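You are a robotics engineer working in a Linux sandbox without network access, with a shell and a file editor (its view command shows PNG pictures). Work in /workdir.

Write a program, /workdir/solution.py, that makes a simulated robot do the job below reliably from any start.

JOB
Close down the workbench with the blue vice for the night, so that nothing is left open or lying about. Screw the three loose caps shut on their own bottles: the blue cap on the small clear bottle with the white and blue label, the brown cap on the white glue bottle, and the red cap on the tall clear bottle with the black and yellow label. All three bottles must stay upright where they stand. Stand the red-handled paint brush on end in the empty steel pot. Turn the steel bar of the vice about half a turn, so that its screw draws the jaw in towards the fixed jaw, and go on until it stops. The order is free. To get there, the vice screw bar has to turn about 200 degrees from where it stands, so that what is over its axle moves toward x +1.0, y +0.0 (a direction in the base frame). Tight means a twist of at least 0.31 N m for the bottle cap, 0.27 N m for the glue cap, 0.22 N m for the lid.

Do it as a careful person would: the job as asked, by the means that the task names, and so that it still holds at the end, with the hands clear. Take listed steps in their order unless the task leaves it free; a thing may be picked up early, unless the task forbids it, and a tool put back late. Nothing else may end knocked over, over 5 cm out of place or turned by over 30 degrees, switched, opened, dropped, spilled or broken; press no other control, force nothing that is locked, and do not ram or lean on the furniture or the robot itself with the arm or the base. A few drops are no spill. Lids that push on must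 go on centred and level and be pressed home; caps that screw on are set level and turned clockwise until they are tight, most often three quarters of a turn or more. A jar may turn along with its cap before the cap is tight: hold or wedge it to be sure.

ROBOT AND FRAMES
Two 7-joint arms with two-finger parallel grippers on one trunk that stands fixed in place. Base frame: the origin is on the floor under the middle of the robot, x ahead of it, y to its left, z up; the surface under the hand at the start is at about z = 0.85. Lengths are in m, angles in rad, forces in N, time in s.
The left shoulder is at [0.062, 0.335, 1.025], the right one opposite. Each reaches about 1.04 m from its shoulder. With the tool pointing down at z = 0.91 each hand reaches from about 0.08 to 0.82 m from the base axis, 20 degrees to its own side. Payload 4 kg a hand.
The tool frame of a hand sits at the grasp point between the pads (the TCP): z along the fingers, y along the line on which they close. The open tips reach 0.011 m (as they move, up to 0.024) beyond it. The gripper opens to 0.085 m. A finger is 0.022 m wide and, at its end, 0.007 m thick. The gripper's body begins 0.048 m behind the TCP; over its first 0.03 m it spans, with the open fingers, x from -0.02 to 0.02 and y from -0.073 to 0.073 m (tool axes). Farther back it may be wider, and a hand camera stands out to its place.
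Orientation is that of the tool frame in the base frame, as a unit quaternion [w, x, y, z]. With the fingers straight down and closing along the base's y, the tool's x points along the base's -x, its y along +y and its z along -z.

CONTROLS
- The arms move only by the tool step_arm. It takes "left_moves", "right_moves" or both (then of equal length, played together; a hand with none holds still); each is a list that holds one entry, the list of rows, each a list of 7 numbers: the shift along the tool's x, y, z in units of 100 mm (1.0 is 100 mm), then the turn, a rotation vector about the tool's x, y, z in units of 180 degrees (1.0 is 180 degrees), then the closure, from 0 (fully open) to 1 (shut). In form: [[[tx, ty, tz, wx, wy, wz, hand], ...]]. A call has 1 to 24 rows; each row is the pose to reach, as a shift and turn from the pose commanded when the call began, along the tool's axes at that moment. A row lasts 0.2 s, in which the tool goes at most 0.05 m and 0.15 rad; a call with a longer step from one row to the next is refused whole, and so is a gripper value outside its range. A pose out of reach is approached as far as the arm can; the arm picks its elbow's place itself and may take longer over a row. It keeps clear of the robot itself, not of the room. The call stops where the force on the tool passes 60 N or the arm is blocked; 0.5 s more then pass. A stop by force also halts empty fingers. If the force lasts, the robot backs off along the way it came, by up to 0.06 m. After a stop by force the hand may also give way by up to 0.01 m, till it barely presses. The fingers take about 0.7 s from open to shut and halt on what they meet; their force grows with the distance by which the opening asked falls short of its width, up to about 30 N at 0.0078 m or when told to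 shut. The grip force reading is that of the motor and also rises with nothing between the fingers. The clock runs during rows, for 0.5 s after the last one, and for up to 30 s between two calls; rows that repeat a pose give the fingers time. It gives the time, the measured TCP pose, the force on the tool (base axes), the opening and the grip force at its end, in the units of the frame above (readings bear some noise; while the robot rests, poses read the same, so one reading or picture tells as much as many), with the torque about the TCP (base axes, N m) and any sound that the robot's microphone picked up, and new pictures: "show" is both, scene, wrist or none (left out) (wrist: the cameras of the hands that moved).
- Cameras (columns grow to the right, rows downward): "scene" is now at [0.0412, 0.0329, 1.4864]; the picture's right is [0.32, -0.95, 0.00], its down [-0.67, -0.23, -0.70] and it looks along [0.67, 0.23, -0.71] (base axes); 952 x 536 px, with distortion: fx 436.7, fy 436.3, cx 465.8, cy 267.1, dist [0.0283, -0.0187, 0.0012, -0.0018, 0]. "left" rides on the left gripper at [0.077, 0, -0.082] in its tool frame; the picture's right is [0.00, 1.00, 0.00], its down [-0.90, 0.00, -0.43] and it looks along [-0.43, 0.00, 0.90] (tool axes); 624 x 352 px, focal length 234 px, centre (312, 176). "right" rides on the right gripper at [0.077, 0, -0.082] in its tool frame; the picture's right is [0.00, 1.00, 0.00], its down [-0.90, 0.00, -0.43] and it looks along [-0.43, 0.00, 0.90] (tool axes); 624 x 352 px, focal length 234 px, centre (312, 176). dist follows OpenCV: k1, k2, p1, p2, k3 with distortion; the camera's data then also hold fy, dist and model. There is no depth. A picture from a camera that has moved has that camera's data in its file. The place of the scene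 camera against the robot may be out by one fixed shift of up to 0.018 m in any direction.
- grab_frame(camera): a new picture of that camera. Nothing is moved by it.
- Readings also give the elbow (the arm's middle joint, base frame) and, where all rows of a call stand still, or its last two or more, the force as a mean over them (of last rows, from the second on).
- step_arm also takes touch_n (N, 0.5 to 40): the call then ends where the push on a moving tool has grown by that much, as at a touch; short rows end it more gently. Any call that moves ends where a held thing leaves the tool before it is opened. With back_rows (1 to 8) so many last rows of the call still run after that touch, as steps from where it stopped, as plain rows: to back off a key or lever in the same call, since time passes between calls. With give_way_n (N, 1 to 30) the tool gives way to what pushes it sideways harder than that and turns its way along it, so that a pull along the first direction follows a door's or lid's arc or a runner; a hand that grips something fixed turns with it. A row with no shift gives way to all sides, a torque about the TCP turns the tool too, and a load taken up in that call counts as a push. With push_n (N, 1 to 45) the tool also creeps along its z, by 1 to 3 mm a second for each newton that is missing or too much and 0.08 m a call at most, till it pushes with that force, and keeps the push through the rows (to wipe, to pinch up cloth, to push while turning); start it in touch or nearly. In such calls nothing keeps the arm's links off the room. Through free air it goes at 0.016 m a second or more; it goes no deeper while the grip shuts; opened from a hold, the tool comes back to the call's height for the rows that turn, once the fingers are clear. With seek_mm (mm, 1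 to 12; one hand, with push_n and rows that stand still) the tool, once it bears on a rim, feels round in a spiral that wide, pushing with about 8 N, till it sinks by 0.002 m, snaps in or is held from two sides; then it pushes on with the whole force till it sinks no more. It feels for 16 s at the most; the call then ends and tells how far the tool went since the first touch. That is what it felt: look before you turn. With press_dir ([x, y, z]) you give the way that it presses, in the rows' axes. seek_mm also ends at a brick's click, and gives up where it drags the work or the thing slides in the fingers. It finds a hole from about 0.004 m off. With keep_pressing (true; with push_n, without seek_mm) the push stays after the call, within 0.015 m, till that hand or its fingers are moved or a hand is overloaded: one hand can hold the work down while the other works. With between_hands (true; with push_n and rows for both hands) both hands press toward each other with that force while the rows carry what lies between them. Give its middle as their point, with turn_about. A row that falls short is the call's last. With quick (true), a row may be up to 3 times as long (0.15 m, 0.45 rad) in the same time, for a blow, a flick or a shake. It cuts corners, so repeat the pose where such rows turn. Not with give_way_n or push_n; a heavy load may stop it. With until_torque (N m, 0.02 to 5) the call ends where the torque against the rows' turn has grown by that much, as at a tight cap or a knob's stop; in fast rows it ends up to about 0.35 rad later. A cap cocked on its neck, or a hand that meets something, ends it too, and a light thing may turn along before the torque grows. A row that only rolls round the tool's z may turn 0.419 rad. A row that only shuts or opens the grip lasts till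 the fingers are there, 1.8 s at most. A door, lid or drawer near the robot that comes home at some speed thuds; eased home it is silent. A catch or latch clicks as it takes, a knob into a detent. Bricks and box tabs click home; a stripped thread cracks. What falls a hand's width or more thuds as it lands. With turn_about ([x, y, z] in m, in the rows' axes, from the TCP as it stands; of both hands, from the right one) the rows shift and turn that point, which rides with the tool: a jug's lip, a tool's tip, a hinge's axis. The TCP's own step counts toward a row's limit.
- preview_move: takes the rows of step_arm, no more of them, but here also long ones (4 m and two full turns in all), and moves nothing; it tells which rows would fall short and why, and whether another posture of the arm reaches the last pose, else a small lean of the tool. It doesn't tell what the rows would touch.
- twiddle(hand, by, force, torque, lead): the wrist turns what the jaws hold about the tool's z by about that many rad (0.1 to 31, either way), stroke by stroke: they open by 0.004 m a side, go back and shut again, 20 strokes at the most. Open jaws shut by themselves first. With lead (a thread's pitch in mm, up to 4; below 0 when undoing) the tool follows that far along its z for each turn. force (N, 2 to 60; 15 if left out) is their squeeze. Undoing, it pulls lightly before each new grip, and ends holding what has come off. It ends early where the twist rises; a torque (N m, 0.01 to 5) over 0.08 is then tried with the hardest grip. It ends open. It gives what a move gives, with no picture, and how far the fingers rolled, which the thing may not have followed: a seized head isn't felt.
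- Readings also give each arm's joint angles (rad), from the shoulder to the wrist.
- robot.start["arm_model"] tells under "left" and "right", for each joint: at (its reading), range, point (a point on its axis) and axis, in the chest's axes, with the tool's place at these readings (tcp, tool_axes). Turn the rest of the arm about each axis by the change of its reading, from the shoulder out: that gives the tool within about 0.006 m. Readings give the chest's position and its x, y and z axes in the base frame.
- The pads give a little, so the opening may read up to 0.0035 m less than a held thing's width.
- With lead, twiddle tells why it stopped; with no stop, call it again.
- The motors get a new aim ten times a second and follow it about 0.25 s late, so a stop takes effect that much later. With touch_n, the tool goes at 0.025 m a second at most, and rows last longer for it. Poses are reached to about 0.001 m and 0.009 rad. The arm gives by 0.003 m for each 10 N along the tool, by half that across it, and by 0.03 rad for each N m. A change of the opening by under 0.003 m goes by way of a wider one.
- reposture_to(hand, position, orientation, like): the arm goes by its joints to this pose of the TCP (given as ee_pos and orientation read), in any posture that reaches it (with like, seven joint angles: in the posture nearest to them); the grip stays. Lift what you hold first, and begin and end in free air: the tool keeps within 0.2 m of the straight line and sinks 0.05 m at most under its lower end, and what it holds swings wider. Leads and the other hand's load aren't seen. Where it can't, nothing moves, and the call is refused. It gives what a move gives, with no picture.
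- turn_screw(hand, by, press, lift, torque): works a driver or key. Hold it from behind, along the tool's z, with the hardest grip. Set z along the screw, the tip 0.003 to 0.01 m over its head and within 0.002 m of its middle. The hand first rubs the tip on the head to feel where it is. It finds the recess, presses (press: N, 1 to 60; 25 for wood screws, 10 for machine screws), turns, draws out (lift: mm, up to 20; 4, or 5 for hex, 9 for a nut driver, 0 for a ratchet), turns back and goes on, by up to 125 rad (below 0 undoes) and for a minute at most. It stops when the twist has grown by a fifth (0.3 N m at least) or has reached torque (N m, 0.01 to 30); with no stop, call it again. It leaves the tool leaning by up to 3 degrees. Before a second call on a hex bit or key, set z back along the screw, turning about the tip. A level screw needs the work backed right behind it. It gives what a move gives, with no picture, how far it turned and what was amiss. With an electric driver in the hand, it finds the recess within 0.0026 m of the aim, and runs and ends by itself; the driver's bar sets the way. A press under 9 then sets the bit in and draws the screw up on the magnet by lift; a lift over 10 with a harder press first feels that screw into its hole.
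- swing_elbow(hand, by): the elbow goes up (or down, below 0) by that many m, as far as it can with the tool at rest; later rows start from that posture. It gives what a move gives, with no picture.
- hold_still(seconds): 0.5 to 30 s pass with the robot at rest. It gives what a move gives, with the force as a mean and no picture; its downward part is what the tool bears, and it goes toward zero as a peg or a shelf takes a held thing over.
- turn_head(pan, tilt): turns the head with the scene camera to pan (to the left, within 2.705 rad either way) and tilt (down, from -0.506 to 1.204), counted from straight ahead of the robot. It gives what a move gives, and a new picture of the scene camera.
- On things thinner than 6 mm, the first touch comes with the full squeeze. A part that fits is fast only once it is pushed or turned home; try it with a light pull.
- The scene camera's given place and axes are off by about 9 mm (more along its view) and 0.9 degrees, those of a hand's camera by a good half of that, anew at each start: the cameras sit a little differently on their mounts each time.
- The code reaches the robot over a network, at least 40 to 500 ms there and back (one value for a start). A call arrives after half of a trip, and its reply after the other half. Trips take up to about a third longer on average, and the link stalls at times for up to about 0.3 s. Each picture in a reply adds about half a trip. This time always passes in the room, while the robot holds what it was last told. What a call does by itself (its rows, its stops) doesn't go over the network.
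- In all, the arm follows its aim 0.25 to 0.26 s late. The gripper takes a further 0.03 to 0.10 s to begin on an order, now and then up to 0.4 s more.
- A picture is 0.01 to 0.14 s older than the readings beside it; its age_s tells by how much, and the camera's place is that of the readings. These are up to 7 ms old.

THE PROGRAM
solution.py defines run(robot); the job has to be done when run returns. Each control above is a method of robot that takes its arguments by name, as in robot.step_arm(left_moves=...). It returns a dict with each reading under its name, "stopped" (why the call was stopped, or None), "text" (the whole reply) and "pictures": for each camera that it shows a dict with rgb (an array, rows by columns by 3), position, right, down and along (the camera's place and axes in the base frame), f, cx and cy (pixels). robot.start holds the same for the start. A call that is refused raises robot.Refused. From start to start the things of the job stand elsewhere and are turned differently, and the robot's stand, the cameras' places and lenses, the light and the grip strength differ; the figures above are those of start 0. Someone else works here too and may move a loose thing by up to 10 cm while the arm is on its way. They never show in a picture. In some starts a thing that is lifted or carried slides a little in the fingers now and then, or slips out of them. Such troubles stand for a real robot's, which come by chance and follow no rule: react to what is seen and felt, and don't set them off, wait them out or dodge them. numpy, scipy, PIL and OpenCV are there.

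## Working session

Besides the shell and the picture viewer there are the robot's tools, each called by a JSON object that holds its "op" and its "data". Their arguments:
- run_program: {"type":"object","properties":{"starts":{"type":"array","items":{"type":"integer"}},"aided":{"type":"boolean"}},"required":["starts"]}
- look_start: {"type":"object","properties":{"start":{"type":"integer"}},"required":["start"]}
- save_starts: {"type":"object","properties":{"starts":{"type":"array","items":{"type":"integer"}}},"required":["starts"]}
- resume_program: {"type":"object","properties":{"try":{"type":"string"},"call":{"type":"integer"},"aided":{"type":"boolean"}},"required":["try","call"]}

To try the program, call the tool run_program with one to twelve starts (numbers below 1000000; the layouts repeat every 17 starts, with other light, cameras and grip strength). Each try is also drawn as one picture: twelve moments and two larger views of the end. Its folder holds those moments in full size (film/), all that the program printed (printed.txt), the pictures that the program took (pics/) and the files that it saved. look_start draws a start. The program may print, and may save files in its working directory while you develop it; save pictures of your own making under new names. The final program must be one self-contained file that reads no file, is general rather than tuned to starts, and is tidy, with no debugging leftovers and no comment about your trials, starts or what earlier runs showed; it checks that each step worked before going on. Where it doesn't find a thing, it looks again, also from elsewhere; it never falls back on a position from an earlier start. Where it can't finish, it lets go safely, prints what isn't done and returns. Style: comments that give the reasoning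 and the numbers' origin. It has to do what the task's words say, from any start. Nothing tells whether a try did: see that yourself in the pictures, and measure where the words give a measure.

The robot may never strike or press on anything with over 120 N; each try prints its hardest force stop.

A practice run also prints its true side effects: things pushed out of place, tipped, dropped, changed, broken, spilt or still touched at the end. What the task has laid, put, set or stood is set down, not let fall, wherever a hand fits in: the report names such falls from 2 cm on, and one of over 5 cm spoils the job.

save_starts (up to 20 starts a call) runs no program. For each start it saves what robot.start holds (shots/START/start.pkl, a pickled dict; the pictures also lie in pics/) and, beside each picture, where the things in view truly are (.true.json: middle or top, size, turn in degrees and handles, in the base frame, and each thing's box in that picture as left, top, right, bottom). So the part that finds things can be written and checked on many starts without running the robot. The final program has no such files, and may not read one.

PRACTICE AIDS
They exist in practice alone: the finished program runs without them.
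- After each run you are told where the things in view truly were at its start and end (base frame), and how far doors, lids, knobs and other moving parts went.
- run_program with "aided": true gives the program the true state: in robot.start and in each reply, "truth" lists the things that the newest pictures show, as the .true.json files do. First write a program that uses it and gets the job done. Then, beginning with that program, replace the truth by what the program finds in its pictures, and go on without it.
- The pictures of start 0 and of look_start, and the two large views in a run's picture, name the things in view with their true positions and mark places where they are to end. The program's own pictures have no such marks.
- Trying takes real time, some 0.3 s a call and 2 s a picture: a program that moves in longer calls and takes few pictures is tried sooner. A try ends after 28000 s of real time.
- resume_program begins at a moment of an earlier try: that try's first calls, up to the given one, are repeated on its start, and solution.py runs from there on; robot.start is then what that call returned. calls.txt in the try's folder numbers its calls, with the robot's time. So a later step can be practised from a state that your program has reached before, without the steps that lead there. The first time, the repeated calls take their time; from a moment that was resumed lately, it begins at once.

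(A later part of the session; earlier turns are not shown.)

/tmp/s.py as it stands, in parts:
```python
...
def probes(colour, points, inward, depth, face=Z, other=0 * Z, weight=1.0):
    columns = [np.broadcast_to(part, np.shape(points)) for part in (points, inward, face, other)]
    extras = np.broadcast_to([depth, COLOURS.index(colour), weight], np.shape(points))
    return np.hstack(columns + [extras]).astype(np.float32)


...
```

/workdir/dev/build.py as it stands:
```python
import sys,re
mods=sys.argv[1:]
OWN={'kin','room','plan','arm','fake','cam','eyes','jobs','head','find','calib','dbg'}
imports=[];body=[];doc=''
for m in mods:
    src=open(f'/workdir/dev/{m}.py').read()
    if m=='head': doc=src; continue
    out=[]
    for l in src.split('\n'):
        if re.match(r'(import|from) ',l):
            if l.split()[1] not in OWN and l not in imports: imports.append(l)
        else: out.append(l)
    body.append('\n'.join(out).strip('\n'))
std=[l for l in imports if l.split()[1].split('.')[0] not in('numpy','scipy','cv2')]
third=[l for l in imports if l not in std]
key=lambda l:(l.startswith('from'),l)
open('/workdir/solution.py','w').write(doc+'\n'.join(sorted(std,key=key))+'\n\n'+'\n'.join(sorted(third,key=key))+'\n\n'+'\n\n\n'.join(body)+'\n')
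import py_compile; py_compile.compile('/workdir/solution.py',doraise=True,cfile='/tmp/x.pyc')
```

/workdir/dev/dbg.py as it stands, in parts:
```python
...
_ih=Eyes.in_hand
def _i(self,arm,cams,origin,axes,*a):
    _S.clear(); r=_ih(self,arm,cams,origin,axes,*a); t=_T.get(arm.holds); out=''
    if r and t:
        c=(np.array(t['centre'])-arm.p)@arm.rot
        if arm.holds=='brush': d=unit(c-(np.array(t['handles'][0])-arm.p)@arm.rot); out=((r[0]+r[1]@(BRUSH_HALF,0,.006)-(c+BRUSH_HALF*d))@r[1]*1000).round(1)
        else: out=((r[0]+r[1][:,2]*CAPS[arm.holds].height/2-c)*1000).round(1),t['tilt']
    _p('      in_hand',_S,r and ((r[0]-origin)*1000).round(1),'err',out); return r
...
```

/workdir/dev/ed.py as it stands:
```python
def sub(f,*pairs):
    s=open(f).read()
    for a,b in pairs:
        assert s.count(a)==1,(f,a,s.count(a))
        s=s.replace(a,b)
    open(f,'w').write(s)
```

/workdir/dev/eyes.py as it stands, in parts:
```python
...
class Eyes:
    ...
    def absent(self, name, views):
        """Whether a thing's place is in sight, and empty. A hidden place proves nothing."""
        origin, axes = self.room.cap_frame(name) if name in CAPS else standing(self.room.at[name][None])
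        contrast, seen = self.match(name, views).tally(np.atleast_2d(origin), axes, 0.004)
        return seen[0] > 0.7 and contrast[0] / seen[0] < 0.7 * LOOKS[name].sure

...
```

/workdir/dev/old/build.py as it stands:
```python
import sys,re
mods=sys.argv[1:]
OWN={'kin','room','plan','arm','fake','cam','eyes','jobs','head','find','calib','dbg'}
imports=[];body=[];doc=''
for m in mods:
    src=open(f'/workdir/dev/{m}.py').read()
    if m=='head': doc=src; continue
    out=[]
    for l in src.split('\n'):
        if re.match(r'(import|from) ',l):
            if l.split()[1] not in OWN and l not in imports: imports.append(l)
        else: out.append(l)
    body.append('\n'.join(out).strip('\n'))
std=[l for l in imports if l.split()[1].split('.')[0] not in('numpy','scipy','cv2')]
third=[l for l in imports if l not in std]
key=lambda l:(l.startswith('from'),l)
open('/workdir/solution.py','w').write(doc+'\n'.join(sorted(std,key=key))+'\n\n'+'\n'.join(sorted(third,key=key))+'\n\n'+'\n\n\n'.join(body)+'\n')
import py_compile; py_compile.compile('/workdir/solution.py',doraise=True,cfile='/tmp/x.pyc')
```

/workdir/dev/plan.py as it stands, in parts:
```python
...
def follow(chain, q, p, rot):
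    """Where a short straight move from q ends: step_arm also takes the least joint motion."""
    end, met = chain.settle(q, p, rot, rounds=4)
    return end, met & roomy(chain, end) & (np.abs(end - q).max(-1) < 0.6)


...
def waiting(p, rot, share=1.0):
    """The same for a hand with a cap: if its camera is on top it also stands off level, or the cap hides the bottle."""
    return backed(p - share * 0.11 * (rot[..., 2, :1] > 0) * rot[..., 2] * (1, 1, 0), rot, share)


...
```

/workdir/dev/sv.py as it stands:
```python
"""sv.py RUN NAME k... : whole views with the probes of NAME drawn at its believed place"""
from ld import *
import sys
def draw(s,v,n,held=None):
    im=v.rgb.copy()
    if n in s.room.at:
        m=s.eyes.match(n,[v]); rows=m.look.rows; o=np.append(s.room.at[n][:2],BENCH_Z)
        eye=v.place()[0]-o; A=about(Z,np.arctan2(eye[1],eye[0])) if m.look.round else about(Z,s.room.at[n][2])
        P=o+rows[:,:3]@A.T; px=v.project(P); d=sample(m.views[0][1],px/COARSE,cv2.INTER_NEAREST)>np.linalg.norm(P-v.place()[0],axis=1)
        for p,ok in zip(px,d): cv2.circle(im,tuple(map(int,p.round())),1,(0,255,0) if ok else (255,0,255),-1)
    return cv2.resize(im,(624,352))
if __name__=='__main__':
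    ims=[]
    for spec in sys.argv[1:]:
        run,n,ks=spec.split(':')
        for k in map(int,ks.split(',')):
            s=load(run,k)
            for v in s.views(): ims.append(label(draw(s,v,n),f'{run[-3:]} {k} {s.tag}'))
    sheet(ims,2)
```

{"op": "run_program", "data": {"starts": [100,101,103,105,106,107,108,111,113,114,115,116], "aided": true}}

```text
start 100: the program crashed; ended at 116 s after 49 calls; force stops 0; side effects: glue is still touched; glue/cap is still touched; picture: runs/019_start100/film.png
truly, at the start (base frame, m): alcohol bottle middle [0.612, 0.343, 0.924], turned -137.0 degrees; round glue bottle middle [0.313, 0.18, 0.914], turned -42.0 degrees; sugar soap bottle middle [0.646, 0.472, 0.971], turned 5.0 degrees; paint brush middle [0.523, 0.016, 0.856], turned 123.0 degrees; brush pot middle [0.916, 0.2, 0.89], turned -145.0 degrees; foam model stand middle [1.564, -1.463, 0.943], turned -90.0 degrees; vice screw bar middle [0.38, -0.149, 0.896], turned to 200.0 degrees (shut 0.0, open 200.0); vice jaw middle [0.38, -0.074, 0.92], slid to 0.0033 (shut 0.0, open 0.08); wood stain tin middle [0.45, 0.425, 0.909], turned -10.0 degrees; glue cap middle [0.464, 0.12, 0.858], turned -90.0 degrees; bottle cap middle [0.554, 0.12, 0.858], turned -90.0 degrees
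truly, at the end (base frame, m): alcohol bottle middle [0.612, 0.343, 0.924], turned -137.0 degrees; round glue bottle middle [0.313, 0.18, 0.914], turned -42.0 degrees; sugar soap bottle middle [0.646, 0.472, 0.971], turned 5.0 degrees; paint brush middle [0.523, 0.016, 0.856], turned 123.0 degrees; brush pot middle [0.916, 0.2, 0.89], turned -145.0 degrees; vice screw bar middle [0.38, -0.149, 0.896], turned to 200.0 degrees (shut 0.0, open 200.0); glue cap middle [0.314, 0.18, 1.076], turned 17.0 degrees; bottle cap middle [0.554, 0.12, 0.858], turned -90.0 degrees; vice jaw middle [0.38, -0.074, 0.92], slid to 0.0033 (shut 0.0, open 0.08); wood stain tin middle [0.45, 0.425, 0.909], turned -10.0 degrees; lid middle [0.644, 0.12, 0.861], turned -90.0 degrees
truly, parts that move: vice screw bar turns from 0 (shut) to 200 (open) degrees: 200 at the start, 200 to 200 on the way, 200 at the end; vice jaw slides from 0 (shut) to 80 (open) mm: 3.3 at the start, 3.3 to 3.3 on the way, 3.3 at the end; left side bench drawer slides from 0 (shut) to 385 (open) mm: 0 at the start, 0 to 0 on the way, 0 at the end
Traceback (most recent call last):
  File "solution.py", line 2185, in run
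    jobs = {label: job for label, job in jobs.items() if not work.attempt(label, job)}
                                                             ~~~~~~~~~~~~^^^^^^^^^^^^
  File "solution.py", line 2164, in attempt
    job()
    ~~~^^
  File "solution.py", line 2029, in close_bottle
    centre = self.seat_cap(turner, name, plan.turn.rot)
  File "solution.py", line 2213, in g
    try: r=f(self,*a,**k)
           ~^^^^^^^^^^^^^
  File "solution.py", line 1942, in seat_cap
    rim = self.eyes.held_cap(arm)
  File "solution.py", line 2213, in g
    try: r=f(self,*a,**k)
           ~^^^^^^^^^^^^^
  File "solution.py", line 1729, in held_cap
    seen = self.in_hand(arm, [arm.side], rim, rot.T, spread((0.008, 0.002), (0.008, 0.002)), 0.002, convincing=0.55)
TypeError: _i() got an unexpected keyword argument 'convincing'

start 101: the program crashed; ended at 120 s after 50 calls; force stops 0; side effects: glue is still touched; glue/cap is still touched; picture: runs/019_start101/film.png
truly, at the start (base frame, m): alcohol bottle middle [0.662, 0.201, 0.924], turned -177.0 degrees; round glue bottle middle [0.501, 0.097, 0.914], turned 174.0 degrees; sugar soap bottle middle [0.862, 0.092, 0.971], turned -77.0 degrees; paint brush middle [0.81, -0.065, 0.856], turned 100.0 degrees; brush pot middle [0.719, 0.004, 0.89], turned -176.0 degrees; foam model stand middle [1.564, -1.513, 0.943], turned -90.0 degrees; vice screw bar middle [0.38, -0.199, 0.896], turned to 200.0 degrees (shut 0.0, open 200.0); vice jaw middle [0.38, -0.124, 0.92], slid to 0.0033 (shut 0.0, open 0.08); wood stain tin middle [0.45, 0.375, 0.909], turned -10.0 degrees; glue cap middle [0.604, 0.07, 0.858], turned -90.0 degrees
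truly, at the end (base frame, m): alcohol bottle middle [0.662, 0.201, 0.924], turned -177.0 degrees; round glue bottle middle [0.501, 0.097, 0.914], turned 174.0 degrees; sugar soap bottle middle [0.862, 0.092, 0.971], turned -77.0 degrees; paint brush middle [0.81, -0.065, 0.856], turned 100.0 degrees; brush pot middle [0.719, 0.004, 0.89], turned -176.0 degrees; foam model stand middle [1.564, -1.513, 0.943], turned -90.0 degrees; vice screw bar middle [0.38, -0.199, 0.896], turned to 200.0 degrees (shut 0.0, open 200.0); glue cap middle [0.515, 0.106, 1.074], turned -77.0 degrees; bottle cap middle [0.694, 0.07, 0.858], turned -90.0 degrees; vice jaw middle [0.38, -0.124, 0.92], slid to 0.0033 (shut 0.0, open 0.08); wood stain tin middle [0.45, 0.375, 0.909], turned -10.0 degrees; lid middle [0.784, 0.07, 0.861], turned -90.0 degrees; lid middle [0.75, 0.395, 1.023], turned -10.0 degrees; spray can middle [0.75, 0.395, 0.939], turned -10.0 degrees
truly, parts that move: vice screw bar turns from 0 (shut) to 200 (open) degrees: 200 at the start, 200 to 200 on the way, 200 at the end; vice jaw slides from 0 (shut) to 80 (open) mm: 3.3 at the start, 3.3 to 3.3 on the way, 3.3 at the end
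Traceback (most recent call last):
  File "solution.py", line 2185, in run
    jobs = {label: job for label, job in jobs.items() if not work.attempt(label, job)}
                                                             ~~~~~~~~~~~~^^^^^^^^^^^^
  File "solution.py", line 2164, in attempt
    job()
    ~~~^^
  File "solution.py", line 2029, in close_bottle
    centre = self.seat_cap(turner, name, plan.turn.rot)
  File "solution.py", line 2213, in g
    try: r=f(self,*a,**k)
           ~^^^^^^^^^^^^^
  File "solution.py", line 1942, in seat_cap
    rim = self.eyes.held_cap(arm)
  File "solution.py", line 2213, in g
    try: r=f(self,*a,**k)
           ~^^^^^^^^^^^^^
  File "solution.py", line 1729, in held_cap
    seen = self.in_hand(arm, [arm.side], rim, rot.T, spread((0.008, 0.002), (0.008, 0.002)), 0.002, convincing=0.55)
TypeError: _i() got an unexpected keyword argument 'convincing'

start 103: the program crashed; ended at 108 s after 47 calls; force stops 0; side effects: glue is still touched; glue/cap is still touched; picture: runs/019_start103/film.png
truly, at the start (base frame, m): alcohol bottle middle [0.605, 0.334, 0.924], turned 117.0 degrees; round glue bottle middle [0.651, 0.236, 0.914], turned -54.0 degrees; sugar soap bottle middle [0.824, 0.322, 0.971], turned 31.0 degrees; paint brush middle [0.634, 0.029, 0.856], turned -152.0 degrees; brush pot middle [0.962, 0.282, 0.89], turned 165.0 degrees; vice screw bar middle [0.38, -0.149, 0.896], turned to 200.0 degrees (shut 0.0, open 200.0); vice jaw middle [0.38, -0.074, 0.92], slid to 0.0033 (shut 0.0, open 0.08); wood stain tin middle [0.45, 0.425, 0.909], turned -10.0 degrees
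truly, at the end (base frame, m): alcohol bottle middle [0.605, 0.334, 0.924], turned 117.0 degrees; round glue bottle middle [0.65, 0.236, 0.914], turned -54.0 degrees; sugar soap bottle middle [0.824, 0.322, 0.971], turned 31.0 degrees; paint brush middle [0.634, 0.029, 0.856], turned -152.0 degrees; brush pot middle [0.962, 0.282, 0.89], turned 165.0 degrees; vice screw bar middle [0.38, -0.149, 0.896], turned to 200.0 degrees (shut 0.0, open 200.0); glue cap middle [0.617, 0.263, 1.073], turned -108.0 degrees; bottle cap middle [0.683, 0.12, 0.858], turned -90.0 degrees; lid middle [0.773, 0.12, 0.861], turned -90.0 degrees; lid middle [0.75, 0.445, 1.023], turned -10.0 degrees; spray can middle [0.75, 0.445, 0.939], turned -10.0 degrees; wood stain tin middle [0.45, 0.425, 0.909], turned -10.0 degrees; resin cup middle [1.0, 0.4, 0.88], turned -90.0 degrees; vice jaw middle [0.38, -0.074, 0.92], slid to 0.0033 (shut 0.0, open 0.08); plywood former middle [1.023, 0.045, 0.853], turned 0.0 degrees; measuring cup middle [1.07, 0.31, 0.88], turned -90.0 degrees
truly, parts that move: vice screw bar turns from 0 (shut) to 200 (open) degrees: 200 at the start, 200 to 200 on the way, 200 at the end; vice jaw slides from 0 (shut) to 80 (open) mm: 3.3 at the start, 3.3 to 3.3 on the way, 3.3 at the end; left side bench drawer slides from 0 (shut) to 385 (open) mm: 0 at the start, 0 to 0 on the way, 0 at the end
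Traceback (most recent call last):
  File "solution.py", line 2185, in run
    jobs = {label: job for label, job in jobs.items() if not work.attempt(label, job)}
                                                             ~~~~~~~~~~~~^^^^^^^^^^^^
  File "solution.py", line 2164, in attempt
    job()
    ~~~^^
  File "solution.py", line 2029, in close_bottle
    centre = self.seat_cap(turner, name, plan.turn.rot)
  File "solution.py", line 2213, in g
    try: r=f(self,*a,**k)
           ~^^^^^^^^^^^^^
  File "solution.py", line 1942, in seat_cap
    rim = self.eyes.held_cap(arm)
  File "solution.py", line 2213, in g
    try: r=f(self,*a,**k)
           ~^^^^^^^^^^^^^
  File "solution.py", line 1729, in held_cap
    seen = self.in_hand(arm, [arm.side], rim, rot.T, spread((0.008, 0.002), (0.008, 0.002)), 0.002, convincing=0.55)
TypeError: _i() got an unexpected keyword argument 'convincing'

start 105: the program crashed; ended at 121 s after 49 calls; force stops 0; side effects: glue is still touched; glue/cap is still touched; picture: runs/019_start105/film.png
truly, at the start (base frame, m): alcohol bottle middle [0.643, 0.362, 0.924], turned -124.0 degrees; round glue bottle middle [0.368, 0.234, 0.914], turned 0.0 degrees; sugar soap bottle middle [0.95, 0.198, 0.971], turned -72.0 degrees; paint brush middle [0.539, 0.022, 0.856], turned -144.0 degrees; brush pot middle [0.818, 0.044, 0.89], turned -119.0 degrees; vice screw bar middle [0.38, -0.149, 0.896], turned to 200.0 degrees (shut 0.0, open 200.0); vice jaw middle [0.38, -0.074, 0.92], slid to 0.0033 (shut 0.0, open 0.08); wood stain tin middle [0.45, 0.425, 0.909], turned -10.0 degrees
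truly, at the end (base frame, m): alcohol bottle middle [0.643, 0.362, 0.924], turned -124.0 degrees; round glue bottle middle [0.368, 0.234, 0.914], turned 0.0 degrees; sugar soap bottle middle [0.95, 0.198, 0.971], turned -72.0 degrees; paint brush middle [0.539, 0.022, 0.856], turned -144.0 degrees; brush pot middle [0.818, 0.044, 0.89], turned -119.0 degrees; foam model stand middle [1.564, -1.463, 0.943], turned -90.0 degrees; glue cap middle [0.368, 0.263, 1.069], turned -96.0 degrees; wood stain tin middle [0.45, 0.425, 0.909], turned -10.0 degrees; vice jaw middle [0.38, -0.074, 0.92], slid to 0.0033 (shut 0.0, open 0.08); bottle cap middle [0.69, 0.12, 0.858], turned -90.0 degrees; lid middle [0.75, 0.445, 1.023], turned -10.0 degrees; lid middle [0.78, 0.12, 0.861], turned -90.0 degrees; spray can middle [0.75, 0.445, 0.939], turned -10.0 degrees
truly, parts that move: vice screw bar turns from 0 (shut) to 200 (open) degrees: 200 at the start, 200 to 200 on the way, 200 at the end; vice jaw slides from 0 (shut) to 80 (open) mm: 3.3 at the start, 3.3 to 3.3 on the way, 3.3 at the end; left side bench drawer slides from 0 (shut) to 385 (open) mm: 0 at the start, 0 to 0 on the way, 0 at the end
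Traceback (most recent call last):
  File "solution.py", line 2185, in run
    jobs = {label: job for label, job in jobs.items() if not work.attempt(label, job)}
                                                             ~~~~~~~~~~~~^^^^^^^^^^^^
  File "solution.py", line 2164, in attempt
    job()
    ~~~^^
  File "solution.py", line 2029, in close_bottle
    centre = self.seat_cap(turner, name, plan.turn.rot)
  File "solution.py", line 2213, in g
    try: r=f(self,*a,**k)
           ~^^^^^^^^^^^^^
  File "solution.py", line 1942, in seat_cap
    rim = self.eyes.held_cap(arm)
  File "solution.py", line 2213, in g
    try: r=f(self,*a,**k)
           ~^^^^^^^^^^^^^
  File "solution.py", line 1729, in held_cap
    seen = self.in_hand(arm, [arm.side], rim, rot.T, spread((0.008, 0.002), (0.008, 0.002)), 0.002, convincing=0.55)
TypeError: _i() got an unexpected keyword argument 'convincing'

start 106: the program crashed; ended at 116 s after 49 calls; force stops 0; side effects: glue is still touched; glue/cap is still touched; picture: runs/019_start106/film.png
truly, at the start (base frame, m): alcohol bottle middle [0.649, 0.464, 0.924], turned -175.0 degrees; round glue bottle middle [0.326, 0.169, 0.914], turned 150.0 degrees; sugar soap bottle middle [0.802, 0.342, 0.971], turned -70.0 degrees; paint brush middle [0.861, 0.14, 0.856], turned -172.0 degrees; brush pot middle [0.706, 0.213, 0.89], turned 92.0 degrees; foam model stand middle [1.565, -1.462, 0.943], turned -90.0 degrees; vice screw bar middle [0.38, -0.148, 0.896], turned to 200.0 degrees (shut 0.0, open 200.0); vice jaw middle [0.38, -0.074, 0.92], slid to 0.0033 (shut 0.0, open 0.08); wood stain tin middle [0.45, 0.425, 0.909], turned -10.0 degrees; glue cap middle [0.565, 0.12, 0.858], turned -90.0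 degrees; bottle cap middle [0.655, 0.12, 0.858], turned -90.0 degrees
truly, at the end (base frame, m): alcohol bottle middle [0.649, 0.464, 0.924], turned -175.0 degrees; round glue bottle middle [0.326, 0.17, 0.914], turned 150.0 degrees; sugar soap bottle middle [0.802, 0.342, 0.971], turned -70.0 degrees; paint brush middle [0.861, 0.14, 0.856], turned -172.0 degrees; brush pot middle [0.706, 0.213, 0.89], turned 92.0 degrees; foam model stand middle [1.565, -1.462, 0.943], turned -90.0 degrees; vice screw bar middle [0.38, -0.148, 0.896], turned to 200.0 degrees (shut 0.0, open 200.0); glue cap middle [0.327, 0.168, 1.076], turned -133.0 degrees; vice jaw middle [0.38, -0.074, 0.92], slid to 0.0033 (shut 0.0, open 0.08); wood stain tin middle [0.45, 0.425, 0.909], turned -10.0 degrees; bottle cap middle [0.655, 0.12, 0.858], turned -90.0 degrees; lid middle [0.745, 0.12, 0.861], turned -90.0 degrees
truly, parts that move: vice screw bar turns from 0 (shut) to 200 (open) degrees: 200 at the start, 200 to 200 on the way, 200 at the end; vice jaw slides from 0 (shut) to 80 (open) mm: 3.3 at the start, 3.3 to 3.3 on the way, 3.3 at the end; left side bench drawer slides from 0 (shut) to 385 (open) mm: 0 at the start, 0 to 0 on the way, 0 at the end
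Traceback (most recent call last):
  File "solution.py", line 2185, in run
    jobs = {label: job for label, job in jobs.items() if not work.attempt(label, job)}
                                                             ~~~~~~~~~~~~^^^^^^^^^^^^
  File "solution.py", line 2164, in attempt
    job()
    ~~~^^
  File "solution.py", line 2029, in close_bottle
    centre = self.seat_cap(turner, name, plan.turn.rot)
  File "solution.py", line 2213, in g
    try: r=f(self,*a,**k)
           ~^^^^^^^^^^^^^
  File "solution.py", line 1942, in seat_cap
    rim = self.eyes.held_cap(arm)
  File "solution.py", line 2213, in g
    try: r=f(self,*a,**k)
           ~^^^^^^^^^^^^^
  File "solution.py", line 1729, in held_cap
    seen = self.in_hand(arm, [arm.side], rim, rot.T, spread((0.008, 0.002), (0.008, 0.002)), 0.002, convincing=0.55)
TypeError: _i() got an unexpected keyword argument 'convincing'

start 107: the program crashed; ended at 130 s after 46 calls; force stops 0; side effects: glue is still touched; glue/cap is still touched; picture: runs/019_start107/film.png
truly, at the start (base frame, m): alcohol bottle middle [0.702, 0.417, 0.924], turned 120.0 degrees; round glue bottle middle [0.555, 0.351, 0.914], turned 122.0 degrees; sugar soap bottle middle [0.853, 0.314, 0.971], turned -146.0 degrees; paint brush middle [0.566, 0.116, 0.856], turned 7.0 degrees; brush pot middle [0.723, 0.014, 0.89], turned -14.0 degrees; vice screw bar middle [0.43, -0.099, 0.896], turned to 200.0 degrees (shut 0.0, open 200.0); vice jaw middle [0.43, -0.024, 0.92], slid to 0.0033 (shut 0.0, open 0.08); wood stain tin middle [0.5, 0.475, 0.909], turned -10.0 degrees; glue cap middle [0.56, 0.263, 0.858], turned -90.0 degrees
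truly, at the end (base frame, m): alcohol bottle middle [0.702, 0.417, 0.924], turned 120.0 degrees; round glue bottle middle [0.555, 0.351, 0.914], turned 122.0 degrees; sugar soap bottle middle [0.853, 0.314, 0.971], turned -146.0 degrees; paint brush middle [0.566, 0.116, 0.856], turned 7.0 degrees; brush pot middle [0.723, 0.014, 0.89], turned -14.0 degrees; vice screw bar middle [0.43, -0.099, 0.896], turned to 200.0 degrees (shut 0.0, open 200.0); glue cap middle [0.558, 0.368, 1.073], turned 45.0 degrees; wood stain tin middle [0.5, 0.475, 0.909], turned -10.0 degrees; bottle cap middle [0.65, 0.263, 0.858], turned -90.0 degrees; lid middle [0.74, 0.263, 0.861], turned -90.0 degrees; lid middle [0.8, 0.495, 1.023], turned -10.0 degrees; spray can middle [0.8, 0.495, 0.939], turned -10.0 degrees; vice jaw middle [0.43, -0.024, 0.92], slid to 0.0033 (shut 0.0, open 0.08)
truly, parts that move: vice screw bar turns from 0 (shut) to 200 (open) degrees: 200 at the start, 200 to 200 on the way, 200 at the end; vice jaw slides from 0 (shut) to 80 (open) mm: 3.3 at the start, 3.3 to 3.3 on the way, 3.3 at the end; left side bench drawer slides from 0 (shut) to 385 (open) mm: 0 at the start, 0 to 0 on the way, 0 at the end
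Traceback (most recent call last):
  File "solution.py", line 2185, in run
    jobs = {label: job for label, job in jobs.items() if not work.attempt(label, job)}
                                                             ~~~~~~~~~~~~^^^^^^^^^^^^
  File "solution.py", line 2164, in attempt
    job()
    ~~~^^
  File "solution.py", line 2029, in close_bottle
    centre = self.seat_cap(turner, name, plan.turn.rot)
  File "solution.py", line 2213, in g
    try: r=f(self,*a,**k)
           ~^^^^^^^^^^^^^
  File "solution.py", line 1942, in seat_cap
    rim = self.eyes.held_cap(arm)
  File "solution.py", line 2213, in g
    try: r=f(self,*a,**k)
           ~^^^^^^^^^^^^^
  File "solution.py", line 1729, in held_cap
    seen = self.in_hand(arm, [arm.side], rim, rot.T, spread((0.008, 0.002), (0.008, 0.002)), 0.002, convincing=0.55)
TypeError: _i() got an unexpected keyword argument 'convincing'

start 108: the program crashed; ended at 112 s after 50 calls; force stops 0; side effects: glue is still touched; glue/cap is still touched; picture: runs/019_start108/film.png
truly, at the start (base frame, m): alcohol bottle middle [0.573, 0.318, 0.924], turned -82.0 degrees; round glue bottle middle [0.417, 0.236, 0.914], turned 70.0 degrees; sugar soap bottle middle [0.714, 0.33, 0.971], turned -174.0 degrees; paint brush middle [0.554, 0.031, 0.856], turned -161.0 degrees; brush pot middle [0.891, 0.26, 0.89], turned 39.0 degrees; vice screw bar middle [0.38, -0.099, 0.896], turned to 200.0 degrees (shut 0.0, open 200.0); vice jaw middle [0.38, -0.024, 0.92], slid to 0.0033 (shut 0.0, open 0.08); wood stain tin middle [0.45, 0.475, 0.909], turned -10.0 degrees; glue cap middle [0.422, 0.17, 0.858], turned -90.0 degrees; bottle cap middle [0.512, 0.17, 0.858], turned -90.0 degrees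; lid middle [0.602, 0.17, 0.861], turned -90.0 degrees
truly, at the end (base frame, m): alcohol bottle middle [0.573, 0.318, 0.924], turned -82.0 degrees; round glue bottle middle [0.417, 0.236, 0.914], turned 70.0 degrees; sugar soap bottle middle [0.714, 0.33, 0.971], turned -174.0 degrees; paint brush middle [0.554, 0.031, 0.856], turned -161.0 degrees; brush pot middle [0.891, 0.26, 0.89], turned 39.0 degrees; foam model stand middle [1.564, -1.413, 0.943], turned -90.0 degrees; vice screw bar middle [0.38, -0.099, 0.896], turned to 200.0 degrees (shut 0.0, open 200.0); glue cap middle [0.425, 0.249, 1.073], turned 19.0 degrees; bottle cap middle [0.512, 0.17, 0.858], turned -90.0 degrees; lid middle [0.602, 0.17, 0.861], turned -90.0 degrees; wood stain tin middle [0.45, 0.475, 0.909], turned -10.0 degrees; vice jaw middle [0.38, -0.024, 0.92], slid to 0.0033 (shut 0.0, open 0.08); spray can middle [0.75, 0.495, 0.939], turned -10.0 degrees
truly, parts that move: vice screw bar turns from 0 (shut) to 200 (open) degrees: 200 at the start, 200 to 200 on the way, 200 at the end; vice jaw slides from 0 (shut) to 80 (open) mm: 3.3 at the start, 3.3 to 3.3 on the way, 3.3 at the end; left side bench drawer slides from 0 (shut) to 385 (open) mm: 0 at the start, 0 to 0 on the way, 0 at the end
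Traceback (most recent call last):
  File "solution.py", line 2185, in run
    jobs = {label: job for label, job in jobs.items() if not work.attempt(label, job)}
                                                             ~~~~~~~~~~~~^^^^^^^^^^^^
  File "solution.py", line 2164, in attempt
    job()
    ~~~^^
  File "solution.py", line 2029, in close_bottle
    centre = self.seat_cap(turner, name, plan.turn.rot)
  File "solution.py", line 2213, in g
    try: r=f(self,*a,**k)
           ~^^^^^^^^^^^^^
  File "solution.py", line 1942, in seat_cap
    rim = self.eyes.held_cap(arm)
  File "solution.py", line 2213, in g
    try: r=f(self,*a,**k)
           ~^^^^^^^^^^^^^
  File "solution.py", line 1729, in held_cap
    seen = self.in_hand(arm, [arm.side], rim, rot.T, spread((0.008, 0.002), (0.008, 0.002)), 0.002, convincing=0.55)
TypeError: _i() got an unexpected keyword argument 'convincing'

start 111: the program crashed; ended at 156 s after 76 calls; force stops 0; side effects: glue is still touched; glue/cap is still touched; picture: runs/019_start111/film.png
truly, at the start (base frame, m): alcohol bottle middle [0.654, 0.303, 0.924], turned -165.0 degrees; round glue bottle middle [0.447, 0.157, 0.914], turned 173.0 degrees; sugar soap bottle middle [0.712, 0.143, 0.971], turned 14.0 degrees; paint brush middle [0.595, -0.066, 0.856], turned -80.0 degrees; brush pot middle [0.787, -0.094, 0.89], turned -111.0 degrees; foam model stand middle [1.564, -1.513, 0.943], turned -90.0 degrees; vice screw bar middle [0.38, -0.199, 0.896], turned to 200.0 degrees (shut 0.0, open 200.0); vice jaw middle [0.38, -0.124, 0.92], slid to 0.0033 (shut 0.0, open 0.08); glue cap middle [0.384, 0.07, 0.858], turned -90.0 degrees; wood stain tin middle [0.45, 0.375, 0.909], turned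 -10.0 degrees; bottle cap middle [0.474, 0.07, 0.858], turned -90.0 degrees; lid middle [0.564, 0.07, 0.861], turned -90.0 degrees
truly, at the end (base frame, m): alcohol bottle middle [0.654, 0.303, 0.924], turned -165.0 degrees; round glue bottle middle [0.447, 0.157, 0.914], turned 173.0 degrees; sugar soap bottle middle [0.712, 0.143, 0.971], turned 14.0 degrees; paint brush middle [0.595, -0.066, 0.856], turned -80.0 degrees; brush pot middle [0.787, -0.094, 0.89], turned -111.0 degrees; foam model stand middle [1.564, -1.513, 0.943], turned -90.0 degrees; vice screw bar middle [0.38, -0.199, 0.896], turned to 200.0 degrees (shut 0.0, open 200.0); glue cap middle [0.46, 0.167, 1.074], turned -44.0 degrees; bottle cap middle [0.474, 0.07, 0.858], turned -90.0 degrees; lid middle [0.564, 0.07, 0.861], turned -90.0 degrees; wood stain tin middle [0.45, 0.375, 0.909], turned -10.0 degrees; vice jaw middle [0.38, -0.124, 0.92], slid to 0.0033 (shut 0.0, open 0.08); lid middle [0.75, 0.395, 1.023], turned -10.0 degrees; spray can middle [0.75, 0.395, 0.939], turned -10.0 degrees; plywood former middle [0.814, -0.005, 0.853], turned 0.0 degrees
truly, parts that move: vice screw bar turns from 0 (shut) to 200 (open) degrees: 200 at the start, 200 to 200 on the way, 200 at the end; vice jaw slides from 0 (shut) to 80 (open) mm: 3.3 at the start, 3.3 to 3.3 on the way, 3.3 at the end
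While closing the glue bottle: the left arm was stopped on its way: stopped (left hand): the held thing left the tool; the commanded pose is now the measured one.
Traceback (most recent call last):
  File "solution.py", line 2185, in run
    jobs = {label: job for label, job in jobs.items() if not work.attempt(label, job)}
                                                             ~~~~~~~~~~~~^^^^^^^^^^^^
  File "solution.py", line 2164, in attempt
    job()
    ~~~^^
  File "solution.py", line 2029, in close_bottle
    centre = self.seat_cap(turner, name, plan.turn.rot)
  File "solution.py", line 2213, in g
    try: r=f(self,*a,**k)
           ~^^^^^^^^^^^^^
  File "solution.py", line 1942, in seat_cap
    rim = self.eyes.held_cap(arm)
  File "solution.py", line 2213, in g
    try: r=f(self,*a,**k)
           ~^^^^^^^^^^^^^
  File "solution.py", line 1729, in held_cap
    seen = self.in_hand(arm, [arm.side], rim, rot.T, spread((0.008, 0.002), (0.008, 0.002)), 0.002, convincing=0.55)
TypeError: _i() got an unexpected keyword argument 'convincing'

start 113: the program crashed; ended at 116 s after 52 calls; force stops 0; side effects: glue is still touched; glue/cap is still touched; picture: runs/019_start113/film.png
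truly, at the start (base frame, m): alcohol bottle middle [0.6, 0.279, 0.924], turned 4.0 degrees; round glue bottle middle [0.468, 0.173, 0.914], turned 69.0 degrees; sugar soap bottle middle [0.812, 0.335, 0.971], turned 141.0 degrees; paint brush middle [0.589, 0.03, 0.856], turned -13.0 degrees; brush pot middle [0.823, 0.203, 0.89], turned 115.0 degrees; vice screw bar middle [0.43, -0.149, 0.896], turned to 200.0 degrees (shut 0.0, open 200.0); vice jaw middle [0.43, -0.074, 0.92], slid to 0.0033 (shut 0.0, open 0.08); glue cap middle [0.56, 0.164, 0.858], turned -90.0 degrees; wood stain tin middle [0.5, 0.425, 0.909], turned -10.0 degrees; bottle cap middle [0.65, 0.164, 0.858], turned -90.0 degrees
truly, at the end (base frame, m): alcohol bottle middle [0.6, 0.279, 0.924], turned 4.0 degrees; round glue bottle middle [0.468, 0.173, 0.914], turned 69.0 degrees; sugar soap bottle middle [0.812, 0.335, 0.971], turned 141.0 degrees; paint brush middle [0.589, 0.03, 0.856], turned -13.0 degrees; brush pot middle [0.823, 0.203, 0.89], turned 115.0 degrees; foam model stand middle [1.614, -1.463, 0.943], turned -90.0 degrees; vice screw bar middle [0.43, -0.149, 0.896], turned to 200.0 degrees (shut 0.0, open 200.0); glue cap middle [0.487, 0.194, 1.07], turned 22.0 degrees; bottle cap middle [0.65, 0.164, 0.858], turned -90.0 degrees; vice jaw middle [0.43, -0.074, 0.92], slid to 0.0033 (shut 0.0, open 0.08); wood stain tin middle [0.5, 0.425, 0.909], turned -10.0 degrees; lid middle [0.74, 0.164, 0.861], turned -90.0 degrees; lid middle [0.8, 0.445, 1.023], turned -10.0 degrees; spray can middle [0.8, 0.445, 0.939], turned -10.0 degrees
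truly, parts that move: vice screw bar turns from 0 (shut) to 200 (open) degrees: 200 at the start, 200 to 200 on the way, 200 at the end; vice jaw slides from 0 (shut) to 80 (open) mm: 3.3 at the start, 3.3 to 3.3 on the way, 3.3 at the end; left side bench drawer slides from 0 (shut) to 385 (open) mm: 0 at the start, 0 to 0 on the way, 0 at the end
Traceback (most recent call last):
  File "solution.py", line 2185, in run
    jobs = {label: job for label, job in jobs.items() if not work.attempt(label, job)}
                                                             ~~~~~~~~~~~~^^^^^^^^^^^^
  File "solution.py", line 2164, in attempt
    job()
    ~~~^^
  File "solution.py", line 2029, in close_bottle
    centre = self.seat_cap(turner, name, plan.turn.rot)
  File "solution.py", line 2213, in g
    try: r=f(self,*a,**k)
           ~^^^^^^^^^^^^^
  File "solution.py", line 1942, in seat_cap
    rim = self.eyes.held_cap(arm)
  File "solution.py", line 2213, in g
    try: r=f(self,*a,**k)
           ~^^^^^^^^^^^^^
  File "solution.py", line 1729, in held_cap
    seen = self.in_hand(arm, [arm.side], rim, rot.T, spread((0.008, 0.002), (0.008, 0.002)), 0.002, convincing=0.55)
TypeError: _i() got an unexpected keyword argument 'convincing'

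start 114: the program crashed; ended at 109 s after 46 calls; force stops 0; side effects: glue is still touched; glue/cap is still touched; picture: runs/019_start114/film.png
truly, at the start (base frame, m): alcohol bottle middle [0.596, 0.384, 0.924], turned -139.0 degrees; round glue bottle middle [0.399, 0.268, 0.914], turned 95.0 degrees; sugar soap bottle middle [0.804, 0.276, 0.971], turned 59.0 degrees; paint brush middle [0.634, -0.009, 0.856], turned -100.0 degrees; brush pot middle [0.739, -0.006, 0.89], turned -61.0 degrees; foam model stand middle [1.564, -1.463, 0.943], turned -90.0 degrees; vice screw bar middle [0.38, -0.149, 0.896], turned to 200.0 degrees (shut 0.0, open 200.0); vice jaw middle [0.38, -0.074, 0.92], slid to 0.0033 (shut 0.0, open 0.08); glue cap middle [0.403, 0.12, 0.858], turned -90.0 degrees; bottle cap middle [0.493, 0.12, 0.858], turned -90.0 degrees; lid middle [0.583, 0.12, 0.861], turned -90.0 degrees; wood stain tin middle [0.45, 0.425, 0.909], turned -10.0 degrees
truly, at the end (base frame, m): alcohol bottle middle [0.596, 0.384, 0.924], turned -139.0 degrees; round glue bottle middle [0.4, 0.267, 0.914], turned 95.0 degrees; sugar soap bottle middle [0.804, 0.276, 0.971], turned 59.0 degrees; paint brush middle [0.634, -0.009, 0.856], turned -100.0 degrees; brush pot middle [0.739, -0.006, 0.89], turned -61.0 degrees; foam model stand middle [1.564, -1.463, 0.943], turned -90.0 degrees; glue cap middle [0.399, 0.298, 1.069], turned -44.0 degrees; wood stain tin middle [0.45, 0.425, 0.909], turned -10.0 degrees; bottle cap middle [0.493, 0.12, 0.858], turned -90.0 degrees; lid middle [0.583, 0.12, 0.861], turned -90.0 degrees; vice jaw middle [0.38, -0.074, 0.92], slid to 0.0033 (shut 0.0, open 0.08); lid middle [0.75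, 0.445, 1.023], turned -10.0 degrees; spray can middle [0.75, 0.445, 0.939], turned -10.0 degrees
truly, parts that move: vice screw bar turns from 0 (shut) to 200 (open) degrees: 200 at the start, 200 to 200 on the way, 200 at the end; vice jaw slides from 0 (shut) to 80 (open) mm: 3.3 at the start, 3.3 to 3.3 on the way, 3.3 at the end; left side bench drawer slides from 0 (shut) to 385 (open) mm: 0 at the start, 0 to 0 on the way, 0 at the end
Traceback (most recent call last):
  File "solution.py", line 2185, in run
    jobs = {label: job for label, job in jobs.items() if not work.attempt(label, job)}
                                                             ~~~~~~~~~~~~^^^^^^^^^^^^
  File "solution.py", line 2164, in attempt
    job()
    ~~~^^
  File "solution.py", line 2029, in close_bottle
    centre = self.seat_cap(turner, name, plan.turn.rot)
  File "solution.py", line 2213, in g
    try: r=f(self,*a,**k)
           ~^^^^^^^^^^^^^
  File "solution.py", line 1942, in seat_cap
    rim = self.eyes.held_cap(arm)
  File "solution.py", line 2213, in g
    try: r=f(self,*a,**k)
           ~^^^^^^^^^^^^^
  File "solution.py", line 1729, in held_cap
    seen = self.in_hand(arm, [arm.side], rim, rot.T, spread((0.008, 0.002), (0.008, 0.002)), 0.002, convincing=0.55)
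TypeError: _i() got an unexpected keyword argument 'convincing'

start 115: the program crashed; ended at 123 s after 49 calls; force stops 0; side effects: glue is still touched; glue/cap is still touched; picture: runs/019_start115/film.png
truly, at the start (base frame, m): alcohol bottle middle [0.607, 0.369, 0.924], turned 32.0 degrees; round glue bottle middle [0.278, 0.265, 0.914], turned -3.0 degrees; sugar soap bottle middle [0.816, 0.322, 0.971], turned 155.0 degrees; paint brush middle [0.501, 0.044, 0.856], turned 92.0 degrees; brush pot middle [0.62, 0.02, 0.89], turned -170.0 degrees; foam model stand middle [1.565, -1.412, 0.943], turned -90.0 degrees; vice screw bar middle [0.38, -0.098, 0.896], turned to 200.0 degrees (shut 0.0, open 200.0); vice jaw middle [0.38, -0.024, 0.92], slid to 0.0033 (shut 0.0, open 0.08); wood stain tin middle [0.45, 0.475, 0.909], turned -10.0 degrees; bottle cap middle [0.477, 0.17, 0.858], turned -90.0 degrees; glue cap middle [0.387, 0.17, 0.858], turned -90.0 degrees; lid middle [0.567, 0.17, 0.861], turned -90.0 degrees; lid middle [0.75, 0.495, 1.023], turned -10.0 degrees
truly, at the end (base frame, m): alcohol bottle middle [0.607, 0.369, 0.924], turned 32.0 degrees; round glue bottle middle [0.279, 0.265, 0.914], turned -4.0 degrees; sugar soap bottle middle [0.816, 0.322, 0.971], turned 155.0 degrees; paint brush middle [0.501, 0.044, 0.856], turned 92.0 degrees; brush pot middle [0.62, 0.02, 0.89], turned -170.0 degrees; foam model stand middle [1.565, -1.412, 0.943], turned -90.0 degrees; glue cap middle [0.267, 0.291, 1.068], turned -40.0 degrees; bottle cap middle [0.477, 0.17, 0.858], turned -90.0 degrees; wood stain tin middle [0.45, 0.475, 0.909], turned -10.0 degrees; vice jaw middle [0.38, -0.024, 0.92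], slid to 0.0033 (shut 0.0, open 0.08); lid middle [0.567, 0.17, 0.861], turned -90.0 degrees
truly, parts that move: vice screw bar turns from 0 (shut) to 200 (open) degrees: 200 at the start, 200 to 200 on the way, 200 at the end; vice jaw slides from 0 (shut) to 80 (open) mm: 3.3 at the start, 3.3 to 3.3 on the way, 3.3 at the end; left side bench drawer slides from 0 (shut) to 385 (open) mm: 0 at the start, 0 to 0 on the way, 0 at the end
Traceback (most recent call last):
  File "solution.py", line 2185, in run
    jobs = {label: job for label, job in jobs.items() if not work.attempt(label, job)}
                                                             ~~~~~~~~~~~~^^^^^^^^^^^^
  File "solution.py", line 2164, in attempt
    job()
    ~~~^^
  File "solution.py", line 2029, in close_bottle
    centre = self.seat_cap(turner, name, plan.turn.rot)
  File "solution.py", line 2213, in g
    try: r=f(self,*a,**k)
           ~^^^^^^^^^^^^^
  File "solution.py", line 1942, in seat_cap
    rim = self.eyes.held_cap(arm)
  File "solution.py", line 2213, in g
    try: r=f(self,*a,**k)
           ~^^^^^^^^^^^^^
  File "solution.py", line 1729, in held_cap
    seen = self.in_hand(arm, [arm.side], rim, rot.T, spread((0.008, 0.002), (0.008, 0.002)), 0.002, convincing=0.55)
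TypeError: _i() got an unexpected keyword argument 'convincing'

start 116: the program crashed; ended at 116 s after 50 calls; force stops 0; side effects: glue is still touched; glue/cap is still touched; picture: runs/019_start116/film.png
truly, at the start (base frame, m): alcohol bottle middle [0.699, 0.23, 0.924], turned 68.0 degrees; round glue bottle middle [0.684, 0.335, 0.914], turned 104.0 degrees; sugar soap bottle middle [0.912, 0.214, 0.971], turned 31.0 degrees; paint brush middle [0.67, -0.004, 0.856], turned 123.0 degrees; brush pot middle [0.899, 0.097, 0.89], turned -152.0 degrees; foam model stand middle [1.564, -1.463, 0.943], turned -90.0 degrees; vice screw bar middle [0.38, -0.149, 0.896], turned to 200.0 degrees (shut 0.0, open 200.0); vice jaw middle [0.38, -0.074, 0.92], slid to 0.0033 (shut 0.0, open 0.08); wood stain tin middle [0.45, 0.425, 0.909], turned -10.0 degrees
truly, at the end (base frame, m): alcohol bottle middle [0.699, 0.23, 0.924], turned 68.0 degrees; round glue bottle middle [0.684, 0.334, 0.914], turned 104.0 degrees; sugar soap bottle middle [0.912, 0.214, 0.971], turned 31.0 degrees; paint brush middle [0.67, -0.004, 0.856], turned 123.0 degrees; brush pot middle [0.899, 0.097, 0.89], turned -152.0 degrees; foam model stand middle [1.564, -1.463, 0.943], turned -90.0 degrees; vice screw bar middle [0.38, -0.149, 0.896], turned to 200.0 degrees (shut 0.0, open 200.0); glue cap middle [0.65, 0.305, 1.074], turned -43.0 degrees; spray can middle [0.75, 0.445, 0.939], turned -10.0 degrees; lid middle [0.75, 0.445, 1.023], turned -10.0 degrees; bottle cap middle [0.697, 0.12, 0.858], turned -90.0 degrees; lid middle [0.787, 0.12, 0.861], turned -90.0 degrees; wood stain tin middle [0.45, 0.425, 0.909], turned -10.0 degrees;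 resin cup middle [1.0, 0.4, 0.88], turned -90.0 degrees; measuring cup middle [1.07, 0.31, 0.88], turned -90.0 degrees
truly, parts that move: vice screw bar turns from 0 (shut) to 200 (open) degrees: 200 at the start, 200 to 200 on the way, 200 at the end; vice jaw slides from 0 (shut) to 80 (open) mm: 3.3 at the start, 3.3 to 3.3 on the way, 3.3 at the end; left side bench drawer slides from 0 (shut) to 385 (open) mm: 0 at the start, 0 to 0 on the way, 0 at the end
Traceback (most recent call last):
  File "solution.py", line 2185, in run
    jobs = {label: job for label, job in jobs.items() if not work.attempt(label, job)}
                                                             ~~~~~~~~~~~~^^^^^^^^^^^^
  File "solution.py", line 2164, in attempt
    job()
    ~~~^^
  File "solution.py", line 2029, in close_bottle
    centre = self.seat_cap(turner, name, plan.turn.rot)
  File "solution.py", line 2213, in g
    try: r=f(self,*a,**k)
           ~^^^^^^^^^^^^^
  File "solution.py", line 1942, in seat_cap
    rim = self.eyes.held_cap(arm)
  File "solution.py", line 2213, in g
    try: r=f(self,*a,**k)
           ~^^^^^^^^^^^^^
  File "solution.py", line 1729, in held_cap
    seen = self.in_hand(arm, [arm.side], rim, rot.T, spread((0.008, 0.002), (0.008, 0.002)), 0.002, convincing=0.55)
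TypeError: _i() got an unexpected keyword argument 'convincing'
```

```bash
cd /workdir/dev; python3 - <<'E'
from ed import sub
sub('dbg.py',("def _i(self,arm,cams,origin,axes,*a):","def _i(self,arm,cams,origin,axes,*a,**k):"),("r=_ih(self,arm,cams,origin,axes,*a);","r=_ih(self,arm,cams,origin,axes,*a,**k);"))
E
python3 build.py kin room plan arm cam find eyes jobs dbg; rm -rf ../runs/019_start1{00,01,03,05,06,07,08,13,14,15,16}/v*.pkl
df -h /workdir | tail -1
```

```text
/dev/vda        252G  4.1G   78G   5% /
```

{"op": "run_program", "data": {"starts": [103], "aided": true}}

```text
start 103: the program ran to its end; ended at 464 s after 298 calls; force stops 0; side effects: none; picture: runs/020_start103/film.png
truly, at the start (base frame, m): alcohol bottle middle [0.605, 0.334, 0.924], turned 117.0 degrees; round glue bottle middle [0.651, 0.236, 0.914], turned -54.0 degrees; sugar soap bottle middle [0.824, 0.322, 0.971], turned 31.0 degrees; paint brush middle [0.634, 0.029, 0.856], turned -152.0 degrees; brush pot middle [0.962, 0.282, 0.89], turned 165.0 degrees; vice screw bar middle [0.38, -0.149, 0.896], turned to 200.0 degrees (shut 0.0, open 200.0); vice jaw middle [0.38, -0.074, 0.92], slid to 0.0033 (shut 0.0, open 0.08); wood stain tin middle [0.45, 0.425, 0.909], turned -10.0 degrees
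truly, at the end (base frame, m): alcohol bottle middle [0.605, 0.334, 0.924], turned 117.0 degrees; round glue bottle middle [0.65, 0.237, 0.914], turned -55.0 degrees; sugar soap bottle middle [0.825, 0.324, 0.971], turned 32.0 degrees; paint brush middle [0.96, 0.281, 0.931], turned 43.0 degrees; brush pot middle [0.962, 0.282, 0.89], turned 165.0 degrees; vice screw bar middle [0.38, -0.145, 0.896], turned to -0.0 degrees (shut 0.0, open 200.0)
truly, parts that move: vice screw bar turns from 0 (shut) to 200 (open) degrees: 200 at the start, -0 to 200 on the way, -0 at the end; vice jaw slides from 0 (shut) to 80 (open) mm: 3.3 at the start, -0 to 3.3 on the way, -0 at the end; left side bench drawer slides from 0 (shut) to 385 (open) mm: 0 at the start, 0 to 0 on the way, 0 at the end
Done: closing the glue bottle.
Done: closing the small bottle.
Done: closing the tall bottle.
Done: standing the brush in the pot.
Done: closing the vice.
All five jobs are done.
```

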